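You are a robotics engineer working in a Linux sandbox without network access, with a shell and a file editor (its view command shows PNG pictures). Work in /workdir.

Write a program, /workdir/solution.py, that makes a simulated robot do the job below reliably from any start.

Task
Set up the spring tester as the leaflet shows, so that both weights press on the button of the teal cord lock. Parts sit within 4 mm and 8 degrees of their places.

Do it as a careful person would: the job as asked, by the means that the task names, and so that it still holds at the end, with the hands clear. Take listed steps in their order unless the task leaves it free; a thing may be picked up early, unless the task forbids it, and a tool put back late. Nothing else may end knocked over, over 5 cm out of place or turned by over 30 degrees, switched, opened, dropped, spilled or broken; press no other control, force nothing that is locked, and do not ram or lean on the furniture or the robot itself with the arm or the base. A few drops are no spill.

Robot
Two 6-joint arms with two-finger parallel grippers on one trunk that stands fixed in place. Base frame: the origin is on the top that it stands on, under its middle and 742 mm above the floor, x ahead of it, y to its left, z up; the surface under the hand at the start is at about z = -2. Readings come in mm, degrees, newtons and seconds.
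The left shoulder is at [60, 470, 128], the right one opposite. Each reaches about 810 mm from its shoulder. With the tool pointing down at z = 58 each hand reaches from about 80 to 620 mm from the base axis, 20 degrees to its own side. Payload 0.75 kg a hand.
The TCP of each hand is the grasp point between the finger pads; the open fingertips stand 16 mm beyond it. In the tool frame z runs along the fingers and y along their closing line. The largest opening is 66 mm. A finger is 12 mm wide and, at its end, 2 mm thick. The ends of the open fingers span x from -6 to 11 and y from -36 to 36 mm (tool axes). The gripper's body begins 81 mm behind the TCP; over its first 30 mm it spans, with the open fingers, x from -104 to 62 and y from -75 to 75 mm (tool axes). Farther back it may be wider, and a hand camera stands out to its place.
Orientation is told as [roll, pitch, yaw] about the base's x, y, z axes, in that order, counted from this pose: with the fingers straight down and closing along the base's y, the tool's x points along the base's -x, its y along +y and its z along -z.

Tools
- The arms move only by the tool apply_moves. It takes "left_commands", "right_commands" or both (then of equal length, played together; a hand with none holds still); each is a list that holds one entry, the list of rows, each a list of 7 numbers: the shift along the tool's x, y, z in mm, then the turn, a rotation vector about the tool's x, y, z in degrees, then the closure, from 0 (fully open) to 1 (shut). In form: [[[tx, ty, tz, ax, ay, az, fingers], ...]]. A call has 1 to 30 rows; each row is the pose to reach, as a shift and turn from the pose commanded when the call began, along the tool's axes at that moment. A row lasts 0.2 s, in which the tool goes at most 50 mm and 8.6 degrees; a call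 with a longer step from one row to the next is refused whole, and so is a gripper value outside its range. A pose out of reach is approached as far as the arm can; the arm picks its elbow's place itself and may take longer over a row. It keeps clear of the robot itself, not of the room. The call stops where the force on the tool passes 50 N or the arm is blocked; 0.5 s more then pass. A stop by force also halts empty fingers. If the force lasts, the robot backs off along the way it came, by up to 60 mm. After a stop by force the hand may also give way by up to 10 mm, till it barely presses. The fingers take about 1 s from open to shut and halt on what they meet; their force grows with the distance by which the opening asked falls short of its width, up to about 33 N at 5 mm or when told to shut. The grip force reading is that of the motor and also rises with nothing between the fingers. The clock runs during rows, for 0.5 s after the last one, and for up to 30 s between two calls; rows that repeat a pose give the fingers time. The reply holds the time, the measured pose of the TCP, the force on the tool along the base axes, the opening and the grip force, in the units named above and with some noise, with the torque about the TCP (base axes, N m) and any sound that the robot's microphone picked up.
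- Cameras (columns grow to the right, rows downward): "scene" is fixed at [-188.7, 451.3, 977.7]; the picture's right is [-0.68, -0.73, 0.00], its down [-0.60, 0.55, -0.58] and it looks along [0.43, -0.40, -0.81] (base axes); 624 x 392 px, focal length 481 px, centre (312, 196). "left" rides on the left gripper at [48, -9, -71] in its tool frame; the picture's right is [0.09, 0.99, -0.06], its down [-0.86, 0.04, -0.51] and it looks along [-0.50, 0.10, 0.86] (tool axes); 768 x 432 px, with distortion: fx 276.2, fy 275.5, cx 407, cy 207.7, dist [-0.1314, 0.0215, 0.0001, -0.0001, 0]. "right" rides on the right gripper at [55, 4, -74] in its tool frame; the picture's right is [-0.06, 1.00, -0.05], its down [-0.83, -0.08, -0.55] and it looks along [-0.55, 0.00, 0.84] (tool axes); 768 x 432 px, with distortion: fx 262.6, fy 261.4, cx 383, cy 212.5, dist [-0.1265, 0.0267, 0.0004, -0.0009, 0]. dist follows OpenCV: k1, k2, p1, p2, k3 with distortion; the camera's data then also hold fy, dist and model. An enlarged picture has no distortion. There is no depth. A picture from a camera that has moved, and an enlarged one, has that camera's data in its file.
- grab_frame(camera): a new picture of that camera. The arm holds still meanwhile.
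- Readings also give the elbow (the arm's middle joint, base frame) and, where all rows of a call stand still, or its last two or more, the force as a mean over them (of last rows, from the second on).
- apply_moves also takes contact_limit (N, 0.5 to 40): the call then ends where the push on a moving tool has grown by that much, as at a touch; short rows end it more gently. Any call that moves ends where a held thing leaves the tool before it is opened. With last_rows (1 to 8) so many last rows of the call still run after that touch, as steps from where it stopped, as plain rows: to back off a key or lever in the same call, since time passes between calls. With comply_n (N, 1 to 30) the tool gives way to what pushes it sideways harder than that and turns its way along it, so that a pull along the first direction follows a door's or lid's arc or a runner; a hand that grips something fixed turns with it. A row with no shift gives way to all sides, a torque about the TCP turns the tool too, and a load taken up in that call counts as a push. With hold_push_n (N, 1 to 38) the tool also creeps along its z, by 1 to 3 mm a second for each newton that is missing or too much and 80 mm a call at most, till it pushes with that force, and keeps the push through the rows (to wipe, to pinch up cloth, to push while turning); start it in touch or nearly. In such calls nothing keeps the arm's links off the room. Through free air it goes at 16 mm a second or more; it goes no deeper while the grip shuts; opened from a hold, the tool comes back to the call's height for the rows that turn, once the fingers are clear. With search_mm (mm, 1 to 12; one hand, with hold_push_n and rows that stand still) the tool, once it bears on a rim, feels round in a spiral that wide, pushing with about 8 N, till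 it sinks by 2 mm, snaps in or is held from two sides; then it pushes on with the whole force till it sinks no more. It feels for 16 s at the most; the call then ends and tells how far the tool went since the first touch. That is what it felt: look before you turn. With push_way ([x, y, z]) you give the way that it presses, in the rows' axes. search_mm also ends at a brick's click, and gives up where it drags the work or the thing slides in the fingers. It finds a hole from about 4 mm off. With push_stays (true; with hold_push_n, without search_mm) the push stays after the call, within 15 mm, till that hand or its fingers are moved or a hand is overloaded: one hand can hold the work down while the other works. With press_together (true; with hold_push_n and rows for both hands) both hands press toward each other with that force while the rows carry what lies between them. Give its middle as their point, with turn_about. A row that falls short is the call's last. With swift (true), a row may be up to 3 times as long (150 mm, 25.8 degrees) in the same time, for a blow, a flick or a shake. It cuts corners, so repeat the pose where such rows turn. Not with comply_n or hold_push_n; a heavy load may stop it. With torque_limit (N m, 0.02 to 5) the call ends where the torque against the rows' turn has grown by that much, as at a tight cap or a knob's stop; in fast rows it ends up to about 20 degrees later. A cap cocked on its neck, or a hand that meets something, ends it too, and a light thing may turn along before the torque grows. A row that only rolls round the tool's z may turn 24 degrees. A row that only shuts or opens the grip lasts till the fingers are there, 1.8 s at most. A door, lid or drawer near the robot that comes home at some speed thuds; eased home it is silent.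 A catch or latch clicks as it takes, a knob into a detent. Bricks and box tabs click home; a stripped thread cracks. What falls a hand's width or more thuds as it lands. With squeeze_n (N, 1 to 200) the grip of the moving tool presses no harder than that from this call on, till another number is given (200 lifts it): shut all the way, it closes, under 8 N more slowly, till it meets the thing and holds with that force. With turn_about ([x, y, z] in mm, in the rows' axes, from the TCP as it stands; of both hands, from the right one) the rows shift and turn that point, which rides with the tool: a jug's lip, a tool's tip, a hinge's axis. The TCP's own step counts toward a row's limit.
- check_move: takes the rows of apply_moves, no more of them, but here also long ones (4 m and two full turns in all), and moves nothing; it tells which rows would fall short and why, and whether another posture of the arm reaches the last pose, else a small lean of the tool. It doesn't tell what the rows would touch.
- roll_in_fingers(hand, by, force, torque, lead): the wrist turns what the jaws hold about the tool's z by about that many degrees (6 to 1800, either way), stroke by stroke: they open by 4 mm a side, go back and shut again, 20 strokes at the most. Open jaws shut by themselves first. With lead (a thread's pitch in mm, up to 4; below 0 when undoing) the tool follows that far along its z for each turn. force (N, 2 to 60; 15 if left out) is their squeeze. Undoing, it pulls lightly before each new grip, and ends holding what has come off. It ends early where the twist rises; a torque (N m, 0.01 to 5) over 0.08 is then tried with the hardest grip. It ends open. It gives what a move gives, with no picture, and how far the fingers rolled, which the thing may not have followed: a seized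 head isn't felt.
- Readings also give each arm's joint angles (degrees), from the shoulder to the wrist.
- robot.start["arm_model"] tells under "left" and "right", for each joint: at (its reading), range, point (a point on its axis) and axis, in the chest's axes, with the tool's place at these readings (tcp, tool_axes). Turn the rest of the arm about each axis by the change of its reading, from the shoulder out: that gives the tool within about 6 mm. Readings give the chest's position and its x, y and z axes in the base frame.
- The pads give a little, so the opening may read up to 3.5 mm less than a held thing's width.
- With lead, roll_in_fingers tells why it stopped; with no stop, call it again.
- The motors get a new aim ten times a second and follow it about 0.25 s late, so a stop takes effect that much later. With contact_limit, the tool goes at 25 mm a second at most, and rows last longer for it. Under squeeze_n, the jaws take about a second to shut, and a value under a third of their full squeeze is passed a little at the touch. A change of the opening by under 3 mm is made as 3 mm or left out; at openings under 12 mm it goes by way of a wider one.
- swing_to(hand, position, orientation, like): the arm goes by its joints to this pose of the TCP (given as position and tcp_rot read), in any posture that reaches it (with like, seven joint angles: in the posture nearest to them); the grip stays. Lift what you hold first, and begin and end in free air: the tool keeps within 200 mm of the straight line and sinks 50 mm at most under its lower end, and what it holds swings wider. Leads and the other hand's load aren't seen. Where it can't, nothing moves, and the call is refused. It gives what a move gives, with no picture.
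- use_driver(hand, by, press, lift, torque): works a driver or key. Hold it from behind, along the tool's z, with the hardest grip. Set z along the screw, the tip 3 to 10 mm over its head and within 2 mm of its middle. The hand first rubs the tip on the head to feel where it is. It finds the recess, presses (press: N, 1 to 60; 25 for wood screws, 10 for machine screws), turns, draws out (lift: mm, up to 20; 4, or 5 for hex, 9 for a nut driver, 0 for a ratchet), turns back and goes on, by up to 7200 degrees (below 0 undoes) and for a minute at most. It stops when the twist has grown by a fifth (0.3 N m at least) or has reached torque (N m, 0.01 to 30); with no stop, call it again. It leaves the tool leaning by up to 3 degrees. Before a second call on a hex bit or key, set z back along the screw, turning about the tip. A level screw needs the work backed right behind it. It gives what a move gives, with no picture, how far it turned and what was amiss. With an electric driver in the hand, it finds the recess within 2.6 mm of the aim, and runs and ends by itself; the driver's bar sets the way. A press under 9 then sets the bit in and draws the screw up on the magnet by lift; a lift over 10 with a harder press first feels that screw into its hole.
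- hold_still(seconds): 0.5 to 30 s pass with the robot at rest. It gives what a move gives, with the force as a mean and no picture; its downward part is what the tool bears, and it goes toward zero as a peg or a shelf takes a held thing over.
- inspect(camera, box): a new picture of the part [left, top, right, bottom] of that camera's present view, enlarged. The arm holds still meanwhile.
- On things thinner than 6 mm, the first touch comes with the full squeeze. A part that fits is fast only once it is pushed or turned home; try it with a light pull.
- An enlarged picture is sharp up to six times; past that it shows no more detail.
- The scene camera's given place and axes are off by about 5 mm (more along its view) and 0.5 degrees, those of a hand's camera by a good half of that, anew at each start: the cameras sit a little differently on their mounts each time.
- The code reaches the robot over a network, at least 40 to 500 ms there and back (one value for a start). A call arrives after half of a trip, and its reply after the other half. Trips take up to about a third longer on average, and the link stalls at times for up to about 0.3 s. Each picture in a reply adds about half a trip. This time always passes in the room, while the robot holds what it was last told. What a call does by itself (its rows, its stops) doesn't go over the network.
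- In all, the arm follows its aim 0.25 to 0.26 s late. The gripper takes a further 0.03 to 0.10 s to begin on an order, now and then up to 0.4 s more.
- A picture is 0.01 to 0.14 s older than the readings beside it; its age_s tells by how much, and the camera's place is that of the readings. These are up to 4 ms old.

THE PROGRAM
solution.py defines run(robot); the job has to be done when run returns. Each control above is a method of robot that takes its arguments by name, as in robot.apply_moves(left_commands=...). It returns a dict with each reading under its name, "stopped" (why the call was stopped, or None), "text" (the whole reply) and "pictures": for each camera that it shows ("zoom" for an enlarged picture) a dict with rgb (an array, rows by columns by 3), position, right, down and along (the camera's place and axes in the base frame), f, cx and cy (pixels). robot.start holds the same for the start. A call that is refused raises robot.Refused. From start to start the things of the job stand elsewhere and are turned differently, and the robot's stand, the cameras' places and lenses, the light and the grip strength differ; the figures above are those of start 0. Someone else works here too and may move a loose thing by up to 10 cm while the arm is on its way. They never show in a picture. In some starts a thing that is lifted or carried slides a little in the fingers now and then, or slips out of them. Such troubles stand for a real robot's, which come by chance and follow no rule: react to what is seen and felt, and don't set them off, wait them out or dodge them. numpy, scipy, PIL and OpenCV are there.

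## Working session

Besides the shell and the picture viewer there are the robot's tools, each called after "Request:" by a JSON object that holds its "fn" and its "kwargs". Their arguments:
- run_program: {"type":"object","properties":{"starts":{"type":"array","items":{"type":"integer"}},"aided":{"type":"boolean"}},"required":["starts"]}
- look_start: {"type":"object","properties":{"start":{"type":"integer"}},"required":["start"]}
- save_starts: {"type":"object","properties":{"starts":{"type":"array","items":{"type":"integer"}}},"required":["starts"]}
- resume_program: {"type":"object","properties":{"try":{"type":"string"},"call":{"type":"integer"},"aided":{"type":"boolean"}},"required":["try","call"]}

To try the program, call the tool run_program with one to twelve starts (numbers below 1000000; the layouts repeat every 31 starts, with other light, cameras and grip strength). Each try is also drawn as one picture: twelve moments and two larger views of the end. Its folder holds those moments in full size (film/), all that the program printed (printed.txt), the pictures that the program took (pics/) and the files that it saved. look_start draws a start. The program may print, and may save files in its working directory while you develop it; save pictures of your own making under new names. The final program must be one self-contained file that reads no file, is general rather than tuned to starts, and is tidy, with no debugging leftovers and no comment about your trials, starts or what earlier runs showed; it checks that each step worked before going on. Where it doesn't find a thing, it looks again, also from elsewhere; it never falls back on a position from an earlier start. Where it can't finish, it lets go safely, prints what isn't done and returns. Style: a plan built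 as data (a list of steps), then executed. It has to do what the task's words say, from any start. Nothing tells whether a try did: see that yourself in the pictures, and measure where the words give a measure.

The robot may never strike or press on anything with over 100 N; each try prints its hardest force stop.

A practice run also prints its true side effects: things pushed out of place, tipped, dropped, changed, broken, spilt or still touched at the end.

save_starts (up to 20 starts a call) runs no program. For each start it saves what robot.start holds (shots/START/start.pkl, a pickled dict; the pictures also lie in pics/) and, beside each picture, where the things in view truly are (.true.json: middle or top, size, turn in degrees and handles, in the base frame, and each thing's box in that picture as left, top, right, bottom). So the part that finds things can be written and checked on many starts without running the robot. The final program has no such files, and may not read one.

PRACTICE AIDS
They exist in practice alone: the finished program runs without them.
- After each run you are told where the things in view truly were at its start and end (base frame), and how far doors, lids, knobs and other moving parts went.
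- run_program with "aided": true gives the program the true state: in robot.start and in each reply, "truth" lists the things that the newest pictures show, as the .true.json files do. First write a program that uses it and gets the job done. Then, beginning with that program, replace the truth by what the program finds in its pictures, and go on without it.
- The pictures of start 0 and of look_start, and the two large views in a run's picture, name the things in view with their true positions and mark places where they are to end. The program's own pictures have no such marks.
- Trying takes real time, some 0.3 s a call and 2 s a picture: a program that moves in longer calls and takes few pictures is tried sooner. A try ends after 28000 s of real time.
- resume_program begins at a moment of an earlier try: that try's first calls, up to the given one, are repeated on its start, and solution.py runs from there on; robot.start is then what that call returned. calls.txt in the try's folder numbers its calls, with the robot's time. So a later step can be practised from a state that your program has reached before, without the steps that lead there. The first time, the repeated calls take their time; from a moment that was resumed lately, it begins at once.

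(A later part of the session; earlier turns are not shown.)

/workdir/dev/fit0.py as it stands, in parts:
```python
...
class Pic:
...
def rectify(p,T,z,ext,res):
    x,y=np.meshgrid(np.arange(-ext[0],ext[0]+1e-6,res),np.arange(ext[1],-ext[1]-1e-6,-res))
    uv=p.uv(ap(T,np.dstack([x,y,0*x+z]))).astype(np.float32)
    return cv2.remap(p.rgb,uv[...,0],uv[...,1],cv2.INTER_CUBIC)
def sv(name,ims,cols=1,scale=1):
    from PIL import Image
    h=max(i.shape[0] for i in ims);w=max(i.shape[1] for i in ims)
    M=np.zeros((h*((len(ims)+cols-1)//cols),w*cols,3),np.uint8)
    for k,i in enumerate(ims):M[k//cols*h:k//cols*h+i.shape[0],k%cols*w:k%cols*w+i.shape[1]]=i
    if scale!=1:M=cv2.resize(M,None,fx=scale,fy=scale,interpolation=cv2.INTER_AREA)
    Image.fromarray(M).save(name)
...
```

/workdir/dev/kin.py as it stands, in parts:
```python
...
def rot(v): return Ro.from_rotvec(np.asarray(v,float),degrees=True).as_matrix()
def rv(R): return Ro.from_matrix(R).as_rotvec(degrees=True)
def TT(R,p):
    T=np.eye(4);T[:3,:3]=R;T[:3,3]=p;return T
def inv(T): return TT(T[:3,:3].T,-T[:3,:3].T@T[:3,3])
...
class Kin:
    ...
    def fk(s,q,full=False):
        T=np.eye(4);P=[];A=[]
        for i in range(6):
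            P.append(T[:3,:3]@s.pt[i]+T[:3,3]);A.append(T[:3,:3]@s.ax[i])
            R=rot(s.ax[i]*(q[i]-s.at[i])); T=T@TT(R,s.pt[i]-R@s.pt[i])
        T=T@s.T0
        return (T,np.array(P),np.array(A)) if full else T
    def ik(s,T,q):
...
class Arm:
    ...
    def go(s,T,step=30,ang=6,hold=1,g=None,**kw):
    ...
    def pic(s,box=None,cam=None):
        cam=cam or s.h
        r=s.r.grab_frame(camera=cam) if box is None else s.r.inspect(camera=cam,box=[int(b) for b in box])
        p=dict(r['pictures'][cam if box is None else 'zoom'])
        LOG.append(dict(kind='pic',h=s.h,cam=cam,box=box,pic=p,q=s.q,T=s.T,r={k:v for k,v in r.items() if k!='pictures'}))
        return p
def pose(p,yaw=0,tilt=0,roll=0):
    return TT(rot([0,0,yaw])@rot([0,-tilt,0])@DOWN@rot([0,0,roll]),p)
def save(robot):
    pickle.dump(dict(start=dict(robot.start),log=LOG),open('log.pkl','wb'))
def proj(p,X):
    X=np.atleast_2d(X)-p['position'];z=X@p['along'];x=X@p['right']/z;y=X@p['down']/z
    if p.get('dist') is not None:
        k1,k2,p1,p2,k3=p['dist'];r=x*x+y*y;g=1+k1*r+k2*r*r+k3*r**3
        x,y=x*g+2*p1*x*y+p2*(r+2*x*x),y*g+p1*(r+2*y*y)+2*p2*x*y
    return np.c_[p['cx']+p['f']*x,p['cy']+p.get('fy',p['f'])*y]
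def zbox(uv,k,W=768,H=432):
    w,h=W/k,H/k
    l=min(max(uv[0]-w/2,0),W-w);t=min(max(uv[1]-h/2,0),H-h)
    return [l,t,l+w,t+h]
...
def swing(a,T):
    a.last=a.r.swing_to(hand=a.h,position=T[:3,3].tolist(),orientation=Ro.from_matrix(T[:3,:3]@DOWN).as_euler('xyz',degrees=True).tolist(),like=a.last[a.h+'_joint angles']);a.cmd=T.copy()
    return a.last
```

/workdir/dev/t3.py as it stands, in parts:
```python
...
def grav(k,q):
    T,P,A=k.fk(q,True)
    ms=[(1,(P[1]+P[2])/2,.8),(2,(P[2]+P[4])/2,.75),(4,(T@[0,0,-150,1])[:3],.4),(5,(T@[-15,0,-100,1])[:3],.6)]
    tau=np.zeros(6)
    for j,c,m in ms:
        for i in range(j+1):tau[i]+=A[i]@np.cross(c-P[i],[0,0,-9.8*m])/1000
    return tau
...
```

Request:
{"fn": "run_program", "kwargs": {"starts": [1,3]}}

```text
start 1: the program ran to its end; ended at 135 s after 83 calls; force stops 0; side effects: none; picture: runs/006_start1/film.png
truly, at the start (base frame, mm): tester base middle [232.0, 82.0, 4.0], turned -88.0 degrees; brass nest middle [156.0, 240.0, 3.0], turned -152.0 degrees; cord lock middle [289.0, 91.0, 1.0], turned -42.0 degrees; tester post middle [275.0, 329.0, 37.0], turned -178.0 degrees; tester post middle [324.0, 320.0, 37.0], turned 37.0 degrees; guide bridge middle [362.0, 151.0, 2.0], turned -108.0 degrees; push rod middle [429.0, 281.0, 41.0], turned 118.0 degrees; ring weight middle [357.0, -87.0, 4.0], turned 7.0 degrees; ring weight middle [446.0, 79.0, 4.0], turned -110.0 degrees; teal lock button middle [280.0, 98.0, 1.0], slid to -0.0 (shut 0.0, open 4.0); tester rack middle [291.0, 283.0, 6.0], turned -101.0 degrees; leaflet middle [607.0, 73.0, 128.0], turned -94.0 degrees; large lock barrel middle [189.0, -300.0, 21.0], turned -94.0 degrees; large lock barrel middle [171.0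, -334.0, 21.0], turned -154.0 degrees; barrel rack middle [171.0, -334.0, 4.0], turned -119.0 degrees; large lock barrel middle [153.0, -367.0, 21.0], turned -109.0 degrees
truly, at the end (base frame, mm): tester base middle [232.0, 82.0, 4.0], turned -88.0 degrees; brass nest middle [156.0, 240.0, 3.0], turned -152.0 degrees; cord lock middle [289.0, 91.0, 1.0], turned -42.0 degrees; tester post middle [275.0, 329.0, 37.0], turned -178.0 degrees; tester post middle [324.0, 320.0, 37.0], turned 37.0 degrees; guide bridge middle [362.0, 151.0, 2.0], turned -108.0 degrees; push rod middle [429.0, 281.0, 41.0], turned 118.0 degrees; ring weight middle [357.0, -87.0, 4.0], turned 7.0 degrees; ring weight middle [446.0, 79.0, 4.0], turned -110.0 degrees; tester rack middle [291.0, 283.0, 6.0], turned -101.0 degrees; large lock barrel middle [189.0, -300.0, 21.0], turned -94.0 degrees; large lock barrel middle [171.0, -334.0, 21.0], turned -154.0 degrees; large lock barrel middle [153.0, -367.0, 21.0], turned -109.0 degrees; barrel rack middle [171.0, -334.0, 4.0], turned -119.0 degrees; teal lock button middle [280.0, 98.0, 1.0], slid to -0.0 (shut 0.0, open 4.0); leaflet middle [518.0, -529.0, 128.0], turned -96.0 degrees
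truly, parts that move: teal lock button slides from 0 (shut) to 4 (open) mm: -0 at the start, -0 to -0 on the way, -0 at the end
: [4.4, 4.5, 2.5]
right_moment: [-0.01, -0.14, -0.17]
right_gripper_width: 66.0
right_finger_force: 0.1
right_joint angles: [41.3, -19.8, 0.0, 106.2, 0.5, 93.4, 21.4]
right_elbow: [26.0, -499.9, 430.1]
chest position: [-0.1, 0.1, 127.9]
chest axes: [[1.0, 0.0, 0.0], [0.0, 1.0, 0.0], [0.0, 0.0, 1.0]]
lag [ 0.12 -0.03 -1.4   0.06 -0.01 -0.41]
4 1.5 centre [-0.04 -1.02 -0.53  0.15 -0.1  -0.09] band [0.28 0.61 0.41 0.15 0.06 0.34] sd [ 4.62 11.91 20.64  8.38 21.15 16.88]
2 1.5 centre [-0.05 -0.98 -0.54  0.16 -0.16 -0.12] band [0.31 0.6  0.52 0.09 0.09 0.38] sd [11.01  8.49  7.23  8.73 10.54 18.81]
4 0.5 centre [ 0.02 -0.95 -0.64  0.04 -0.06  0.02] band [0.27 0.63 0.37 0.11 0.14 0.33] sd [ 9.04  9.35 11.   13.9  12.58 22.72]
1 0.5 centre [-0.02 -0.97 -0.65  0.1  -0.15 -0.03] band [0.22 0.57 0.41 0.11 0.09 0.31] sd [ 5.19 10.53 19.26 12.52 19.17 12.66]
rce: [2.6, 4.1, 1.7]
right_moment: [0.0, -0.08, -0.1]
right_gripper_width: 66.0
right_finger_force: 0.1
right_joint angles: [41.3, -19.8, 0.0, 106.2, 0.5, 93.4, 21.4]
right_elbow: [26.0, -499.9, 430.1]
chest position: [-0.1, 0.1, 127.9]
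chest axes: [[1.0, 0.0, 0.0], [0.0, 1.0, 0.0], [0.0, 0.0, 1.0]]
lag [-0.31 -0.76  0.01  0.1   0.11 -0.25]
4 1.5 centre [ 0.1  -0.37 -0.54 -0.01  0.05 -0.01] band [0.33 0.35 0.42 0.05 0.15 0.41] sd [17.09 11.73 12.36  6.99 18.84 21.16]
2 1.5 centre [-0.1  -0.33 -0.58  0.09 -0.02 -0.1 ] band [0.39 0.35 0.51 0.06 0.04 0.37] sd [13.42 11.61 15.58 15.17  7.94 22.15]
4 0.5 centre [ 0.11 -0.36 -0.56  0.01 -0.02  0.07] band [0.28 0.41 0.39 0.05 0.24 0.31] sd [ 8.18  9.37  8.47  5.36  9.97 13.74]
1 0.5 centre [ 0.05 -0.38 -0.52  0.08 -0.1  -0.  ] band [0.27 0.29 0.51 0.14 0.14 0.35] sd [ 9.8   8.56 11.93  9.07 14.73 18.55]

start 3: the program ran to its end; ended at 138 s after 83 calls; force stops 0; side effects: none; picture: runs/006_start3/film.png
truly, at the start (base frame, mm): tester base middle [162.0, 150.0, 1.0], turned 31.0 degrees; brass nest middle [187.0, -9.0, 0.0], turned 154.0 degrees; cord lock middle [408.0, 285.0, -2.0], turned -40.0 degrees; tester post middle [284.0, 374.0, 34.0], turned -172.0 degrees; tester post middle [316.0, 335.0, 34.0], turned -42.0 degrees; guide bridge middle [281.0, 9.0, -1.0], turned -120.0 degrees; push rod middle [361.0, -50.0, 38.0], turned 13.0 degrees; ring weight middle [363.0, 140.0, 1.0], turned 1.0 degrees; ring weight middle [240.0, -159.0, 1.0], turned 88.0 degrees; teal lock button middle [399.0, 292.0, -2.0], slid to -0.0 (shut 0.0, open 4.0); tester rack middle [268.0, 328.0, 3.0], turned -141.0 degrees; leaflet middle [547.0, 4.0, 125.0], turned -102.0 degrees; large lock barrel middle [244.0, -307.0, 18.0], turned -121.0 degrees; large lock barrel middle [212.0, -328.0, 18.0], turned 179.0 degrees; barrel rack middle [212.0, -328.0, 1.0], turned -146.0 degrees; large lock barrel middle [180.0, -349.0, 18.0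], turned -136.0 degrees
truly, at the end (base frame, mm): tester base middle [162.0, 150.0, 1.0], turned 31.0 degrees; brass nest middle [187.0, -9.0, 0.0], turned 154.0 degrees; cord lock middle [408.0, 285.0, -2.0], turned -40.0 degrees; tester post middle [284.0, 374.0, 34.0], turned -172.0 degrees; tester post middle [316.0, 335.0, 34.0], turned -42.0 degrees; guide bridge middle [281.0, 9.0, -1.0], turned -120.0 degrees; push rod middle [361.0, -50.0, 38.0], turned 13.0 degrees; ring weight middle [363.0, 140.0, 1.0], turned 1.0 degrees; ring weight middle [240.0, -159.0, 1.0], turned 88.0 degrees; tester rack middle [268.0, 328.0, 3.0], turned -141.0 degrees; teal lock button middle [399.0, 292.0, -2.0], slid to -0.0 (shut 0.0, open 4.0); large lock barrel middle [244.0, -307.0, 18.0], turned -121.0 degrees; large lock barrel middle [212.0, -328.0, 18.0], turned 179.0 degrees; large lock barrel middle [180.0, -349.0, 18.0], turned -136.0 degrees; barrel rack middle [212.0, -328.0, 1.0], turned -146.0 degrees; leaflet middle [408.0, -554.0, 125.0], turned -118.0 degrees
truly, parts that move: teal lock button slides from 0 (shut) to 4 (open) mm: -0 at the start, -0 to -0 on the way, -0 at the end
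ce: [3.9, 5.2, 2.7]
right_moment: [0.05, -0.12, -0.1]
right_gripper_width: 66.0
right_finger_force: 0.0
right_joint angles: [41.8, -20.3, 0.0, 106.5, 0.6, 93.3, 21.7]
right_elbow: [23.8, -501.9, 430.1]
chest position: [-0.1, 0.1, 127.9]
chest axes: [[1.0, 0.0, 0.0], [0.0, 1.0, 0.0], [0.0, 0.0, 1.0]]
lag [ 0.02 -0.33 -1.09 -0.04 -0.22 -0.22]
4 1.5 centre [-0.02 -0.92 -0.68  0.02  0.03  0.01] band [0.2  0.62 0.45 0.09 0.13 0.22] sd [ 8.81 11.12 15.31  8.92 16.94 24.93]
2 1.5 centre [-0.03 -0.89 -0.69  0.08 -0.1  -0.09] band [0.2  0.62 0.38 0.1  0.27 0.36] sd [12.62 14.15 17.83 12.23 13.31 15.8 ]
4 0.5 centre [ 0.02 -0.95 -0.55 -0.01 -0.14  0.03] band [0.24 0.64 0.32 0.07 0.13 0.41] sd [ 9.21  5.52  9.68 11.51 13.23 14.82]
1 0.5 centre [ 0.03 -1.   -0.4  -0.01 -0.35  0.04] band [0.23 0.65 0.43 0.09 0.08 0.27] sd [11.15 10.72 14.08 12.88 13.47 21.08]
1, 4.1, 2.4]
right_moment: [0.01, -0.1, -0.09]
right_gripper_width: 66.0
right_finger_force: 0.1
right_joint angles: [41.7, -20.3, 0.0, 106.5, 0.6, 93.3, 21.7]
right_elbow: [23.8, -501.9, 430.1]
chest position: [-0.1, 0.1, 127.9]
chest axes: [[1.0, 0.0001, 0.0], [-0.0001, 1.0, 0.0], [0.0, 0.0, 1.0]]
lag [-0.32 -0.76  0.01 -0.    0.1  -0.06]
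4 1.5 centre [ 0.03 -0.41 -0.58  0.05 -0.07 -0.02] band [0.23 0.35 0.49 0.11 0.1  0.27] sd [ 7.39 12.93 10.89  5.58  8.67 19.9 ]
2 1.5 centre [-0.05 -0.32 -0.61  0.06 -0.05 -0.09] band [0.24 0.34 0.49 0.09 0.16 0.24] sd [13.81 21.65 15.29  7.92 14.99 17.04]
4 0.5 centre [ 0.   -0.38 -0.54 -0.   -0.02 -0.02] band [0.12 0.31 0.5  0.09 0.11 0.11] sd [14.31  8.38 12.44 14.38  6.84 12.78]
1 0.5 centre [ 0.14 -0.38 -0.51 -0.04 -0.04  0.22] band [0.15 0.35 0.45 0.19 0.1  0.2 ] sd [ 9.87  7.82 12.16 13.06  8.76 18.23]
```

```bash
cd /workdir; cat > dev/t6.py <<'E'
from fit0 import *
exec(open('dev/t3.py').read().split('for key,d')[0])
for run in('runs/006_start1','runs/006_start3'):
    D=pickle.load(open(run+'/log.pkl','rb'));k=Kin(D['start'],'left')
    L=[e for e in D['log'] if 'qc' in e]
    for b in range(8):
        B=L[b*10+1:b*10+10];E=[]
        for S in(B[::2],B[1::2]):
            lag=np.mean([e['qc']-e['qq'] for e in S],0)
            for e in S:
                A=k.fk(e['qc']-lag);C=k.fk(e['qq']);E.append(np.r_[A[:3,:3].T@(C[:3,3]-A[:3,3]),rv(A[:3,:3].T@C[:3,:3])])
        print(np.std(E,0))
    X=[];Y=[]
    for e in L:
        T,P,A=k.fk(e['qq'],True);J=np.c_[np.cross(A,T[:3,3]-P)/1000,A]
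        Y.append(J@np.r_[e['r']['left_ft_force'],e['r']['left_moment']]);X.append(e['qc']-e['qq'])
    X=np.array(X);Y=np.array(Y)
    for sl in(slice(0,40),slice(40,80)):
        print('k',np.array([[*np.polyfit(X[sl,j],Y[sl,j],1),np.corrcoef(X[sl,j],Y[sl,j])[0,1]] for j in range(6)]).T, grav(k,L[sl.start]['qq']))
    print(np.array([e['qq'] for e in L[:12]])/0.087890625%1)
    print(X[:12])
E
python3 dev/t6.py
```

```text
[1.1  0.22 0.76 0.07 0.27 0.17]
[0.38 0.65 0.81 0.09 0.13 0.12]
[0.38 0.42 0.59 0.12 0.13 0.13]
[0.64 0.65 0.95 0.12 0.2  0.09]
[0.24 0.5  0.69 0.08 0.18 0.11]
[0.66 0.26 0.66 0.15 0.14 0.14]
[0.24 0.38 0.29 0.05 0.08 0.09]
[0.59 0.46 0.43 0.09 0.15 0.1 ]
k [[-0.61 -2.36 -2.17 -0.73 -0.93 -0.26]
 [ 0.04 -1.91 -1.11  0.1  -0.15 -0.02]
 [-0.57 -0.96 -0.82 -0.56 -0.53 -0.88]] [ 0.    6.67  4.24  0.03  0.24 -0.  ]
k [[-0.49 -2.09 -2.2  -1.28 -0.46 -0.2 ]
 [ 0.07 -0.64 -1.22  0.1  -0.09 -0.  ]
 [-0.82 -0.95 -0.95 -0.55 -0.46 -0.81]] [ 0.    2.8   4.1   0.02  0.12 -0.  ]
[[0.32 0.33 0.08 0.78 0.34 0.35]
 [0.35 0.11 0.57 0.85 0.97 0.21]
 [0.86 0.04 0.06 0.   0.61 0.56]
 [0.43 0.26 0.62 0.66 0.56 0.19]
 [0.8  0.39 0.34 0.84 0.71 0.15]
 [0.41 0.17 0.65 0.91 0.86 0.92]
 [0.45 0.36 0.56 0.15 0.19 0.31]
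 [0.46 0.07 0.33 0.33 0.96 0.69]
 [0.41 0.09 0.99 0.21 0.89 0.75]
 [0.09 0.36 0.12 0.45 0.8  0.97]
 [0.55 0.09 0.75 0.33 0.39 0.13]
 [0.73 0.2  0.2  0.07 0.1  0.31]]
[[-0.45 -1.62 -0.76  0.12 -0.3  -0.6 ]
 [ 0.31 -0.33 -0.39  0.16  0.23  0.27]
 [-0.35 -1.43 -0.93  0.12  0.12 -0.61]
 [ 0.19 -0.34 -0.34  0.3  -0.31  0.06]
 [-0.28 -1.72 -0.92 -0.06 -0.31 -0.26]
 [ 0.3  -0.51  0.06  0.24 -0.31  0.13]
 [-0.29 -1.52 -1.26 -0.03 -0.06 -0.19]
 [ 0.17 -0.48  0.03  0.45  0.15  0.39]
 [-0.35 -1.86 -0.67 -0.04 -0.37 -0.65]
 [ 0.21 -0.43  0.06  0.34  0.03  0.38]
 [-0.15 -1.48 -1.3  -0.26  0.06 -0.15]
 [ 0.09 -0.23 -0.03  0.4  -0.1  -0.09]]
[0.54 0.64 0.28 0.08 0.13 0.22]
[0.51 0.95 0.68 0.11 0.09 0.09]
[0.36 0.41 0.44 0.11 0.12 0.07]
[0.52 0.64 0.7  0.11 0.14 0.13]
[0.39 0.22 0.51 0.06 0.09 0.15]
[0.71 0.74 0.46 0.09 0.13 0.09]
[0.63 0.72 0.52 0.14 0.14 0.08]
[0.51 0.55 0.51 0.13 0.08 0.1 ]
k [[-0.75 -2.37 -2.44 -0.78 -0.61 -0.23]
 [-0.04 -1.89 -1.32 -0.   -0.15  0.  ]
 [-0.64 -0.98 -0.83 -0.55 -0.55 -0.79]] [ 0.    6.67  4.23  0.02  0.23 -0.  ]
k [[-0.5  -2.26 -2.58 -1.13 -1.19 -0.17]
 [-0.01 -0.69 -1.37  0.   -0.1   0.  ]
 [-0.65 -0.93 -0.94 -0.69 -0.72 -0.65]] [ 0.    2.78  4.09  0.02  0.11 -0.  ]
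[[0.36 0.19 0.57 0.52 0.05 0.7 ]
 [0.87 0.31 0.84 0.63 0.17 0.68]
 [0.38 0.21 0.74 0.32 0.9  0.51]
 [0.69 0.38 0.03 0.36 0.74 0.68]
 [0.96 0.63 0.13 0.43 0.36 0.34]
 [0.46 0.2  0.82 0.78 0.2  0.28]
 [0.92 0.71 0.66 0.56 0.88 0.81]
 [0.06 0.18 1.   0.92 0.15 0.3 ]
 [0.78 0.16 0.03 0.83 0.44 0.98]
 [0.57 0.05 0.99 0.97 0.83 0.27]
 [0.68 0.43 0.82 0.62 0.99 0.83]
 [0.53 0.36 0.9  0.63 0.16 0.11]]
[[-0.2  -1.7  -0.8  -0.21 -0.46  0.06]
 [ 0.26 -0.18 -0.32  0.09  0.12  0.05]
 [-0.13 -1.45 -1.25  0.09  0.17  0.  ]
 [ 0.17 -0.27 -0.37  0.06  0.38 -0.08]
 [-0.29 -1.4  -1.34 -0.11 -0.03 -0.46]
 [ 0.04 -0.25 -0.3   0.25  0.09  0.27]
 [-0.33 -1.73 -0.91 -0.07 -0.3  -0.5 ]
 [ 0.2  -0.41 -0.03  0.13 -0.05  0.41]
 [-0.12 -1.6  -1.02 -0.19 -0.25  0.12]
 [ 0.25 -0.41 -0.1   0.03  0.29  0.52]
 [-0.25 -1.51 -1.22 -0.11  0.   -0.4 ]
 [ 0.1  -0.25 -0.35  0.17  0.16  0.1 ]]
```

```bash
cd /workdir; cat dev/kin.py > solution.py; cat >> solution.py <<'E'
def run(robot):
    L=Arm(robot,'left');R=Arm(robot,'right')
    L.go(pose([250,450,250],0))
    sc=robot.start['pictures']['scene']
    p=np.array([270,100,220.]);v=p-sc['position'];v/=np.linalg.norm(v)
    z=np.array([210,570,0.]);z-=v*(z@v);z/=np.linalg.norm(z)
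    R0=np.c_[v,np.cross(z,v),z]
    for roll in (0,90,160):
        T=TT(R0@rot([0,0,roll]),p)
        swing(R,T)
        for g in (0,.8):
            R.go(T,g=g,hold=5);print(R.last['right_gripper_width'])
            c=(R.T@[0,0,-75,1])[:3]
            R.pic(zbox(proj(sc,c)[0],2.2,624,392),'scene')
            c=(R.T@[0,0,-30,1])[:3]
            R.pic(zbox(proj(sc,c)[0],4.5,624,392),'scene')
    swing(R,pose([150,-150,120],70))
    for g in (0,.3,.6,.8,.9,1):
        R.go(R.cmd,g=g,hold=5);print(g,R.last['right_gripper_width'],R.last['right_finger_force'])
        R.pic([0,0,768,432])
    save(robot)
E
```

```text
(no output)
```

Request:
{"fn": "run_program", "kwargs": {"starts": [1]}}

```text
start 1: the program ran to its end; ended at 44 s after 35 calls; force stops 0; side effects: none; picture: runs/007_start1/film.png
truly, at the start (base frame, mm): tester base middle [232.0, 82.0, 4.0], turned -88.0 degrees; brass nest middle [156.0, 240.0, 3.0], turned -152.0 degrees; cord lock middle [289.0, 91.0, 1.0], turned -42.0 degrees; tester post middle [275.0, 329.0, 37.0], turned -178.0 degrees; tester post middle [324.0, 320.0, 37.0], turned 37.0 degrees; guide bridge middle [362.0, 151.0, 2.0], turned -108.0 degrees; push rod middle [429.0, 281.0, 41.0], turned 118.0 degrees; ring weight middle [357.0, -87.0, 4.0], turned 7.0 degrees; ring weight middle [446.0, 79.0, 4.0], turned -110.0 degrees; teal lock button middle [280.0, 98.0, 1.0], slid to -0.0 (shut 0.0, open 4.0); tester rack middle [291.0, 283.0, 6.0], turned -101.0 degrees; leaflet middle [607.0, 73.0, 128.0], turned -94.0 degrees; large lock barrel middle [189.0, -300.0, 21.0], turned -94.0 degrees; large lock barrel middle [171.0, -334.0, 21.0], turned -154.0 degrees; barrel rack middle [171.0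, -334.0, 4.0], turned -119.0 degrees; large lock barrel middle [153.0, -367.0, 21.0], turned -109.0 degrees
truly, at the end (base frame, mm): tester base middle [232.0, 82.0, 4.0], turned -88.0 degrees; brass nest middle [156.0, 240.0, 3.0], turned -152.0 degrees; cord lock middle [289.0, 91.0, 1.0], turned -42.0 degrees; tester post middle [275.0, 329.0, 37.0], turned -178.0 degrees; tester post middle [324.0, 320.0, 37.0], turned 37.0 degrees; guide bridge middle [362.0, 151.0, 2.0], turned -108.0 degrees; push rod middle [429.0, 281.0, 41.0], turned 118.0 degrees; ring weight middle [357.0, -87.0, 4.0], turned 7.0 degrees; ring weight middle [446.0, 79.0, 4.0], turned -110.0 degrees; barrel rack middle [171.0, -334.0, 4.0], turned -119.0 degrees; tester rack middle [291.0, 283.0, 6.0], turned -101.0 degrees; teal lock button middle [280.0, 98.0, 1.0], slid to -0.0 (shut 0.0, open 4.0)
truly, parts that move: teal lock button slides from 0 (shut) to 4 (open) mm: -0 at the start, -0 to -0 on the way, -0 at the end
66.0
12.9
66.0
13.4
65.6
13.4
0 66.0 0.0
0.3 45.9 0.0
0.6 25.8 0.1
0.8 12.9 0.0
0.9 5.8 0.0
1 0.0 19.4
```

```bash
cd /workdir; cat > dev/t7.py <<'E'
from fit0 import *
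D=pickle.load(open('runs/007_start1/log.pkl','rb'));k=Kin(D['start'],'right')
P=[e for e in D['log'] if e['kind']=='pic']
ims=[]
for i,ax in((0,1),(2,1),(4,0),(10,1)):
    e=P[i];p=Pic(e['pic']);T=k.fk(k.ik(e['T'],e['q'])+[.4,.42,.1,-2.31,.57,1.17])
    M=np.eye(3)[:,[2,ax]];M=np.c_[M,np.cross(M[:,0],M[:,1])]
    im=rectify(p,inv(p.T)@T@TT(M,[0,0,-110]),0,(140,130),1/3)
    im=(255*(im/255)**.6).astype(np.uint8)
    for a in range(-240,21,20):
        cv2.line(im,((a+250)*3,0),((a+250)*3,780),(255,255,0) if a==0 else (200,120,120),1);cv2.putText(im,str(a),((a+250)*3,12),0,.4,(255,255,255))
    for a in range(-120,121,20):
        cv2.line(im,(0,(130-a)*3),(840,(130-a)*3),(255,255,0) if a==0 else (200,120,120),1);cv2.putText(im,str(a),(0,(130-a)*3),0,.4,(255,255,255))
    ims.append(im)
sv('v/a.png',ims,2)
sv('v/b.png',[(255*(P[i]['pic']['rgb']/255)**.6).astype(np.uint8) for i in (3,5,12,14,15,17)],2)
E
python3 dev/t7.py
```

```text
(no output)
```

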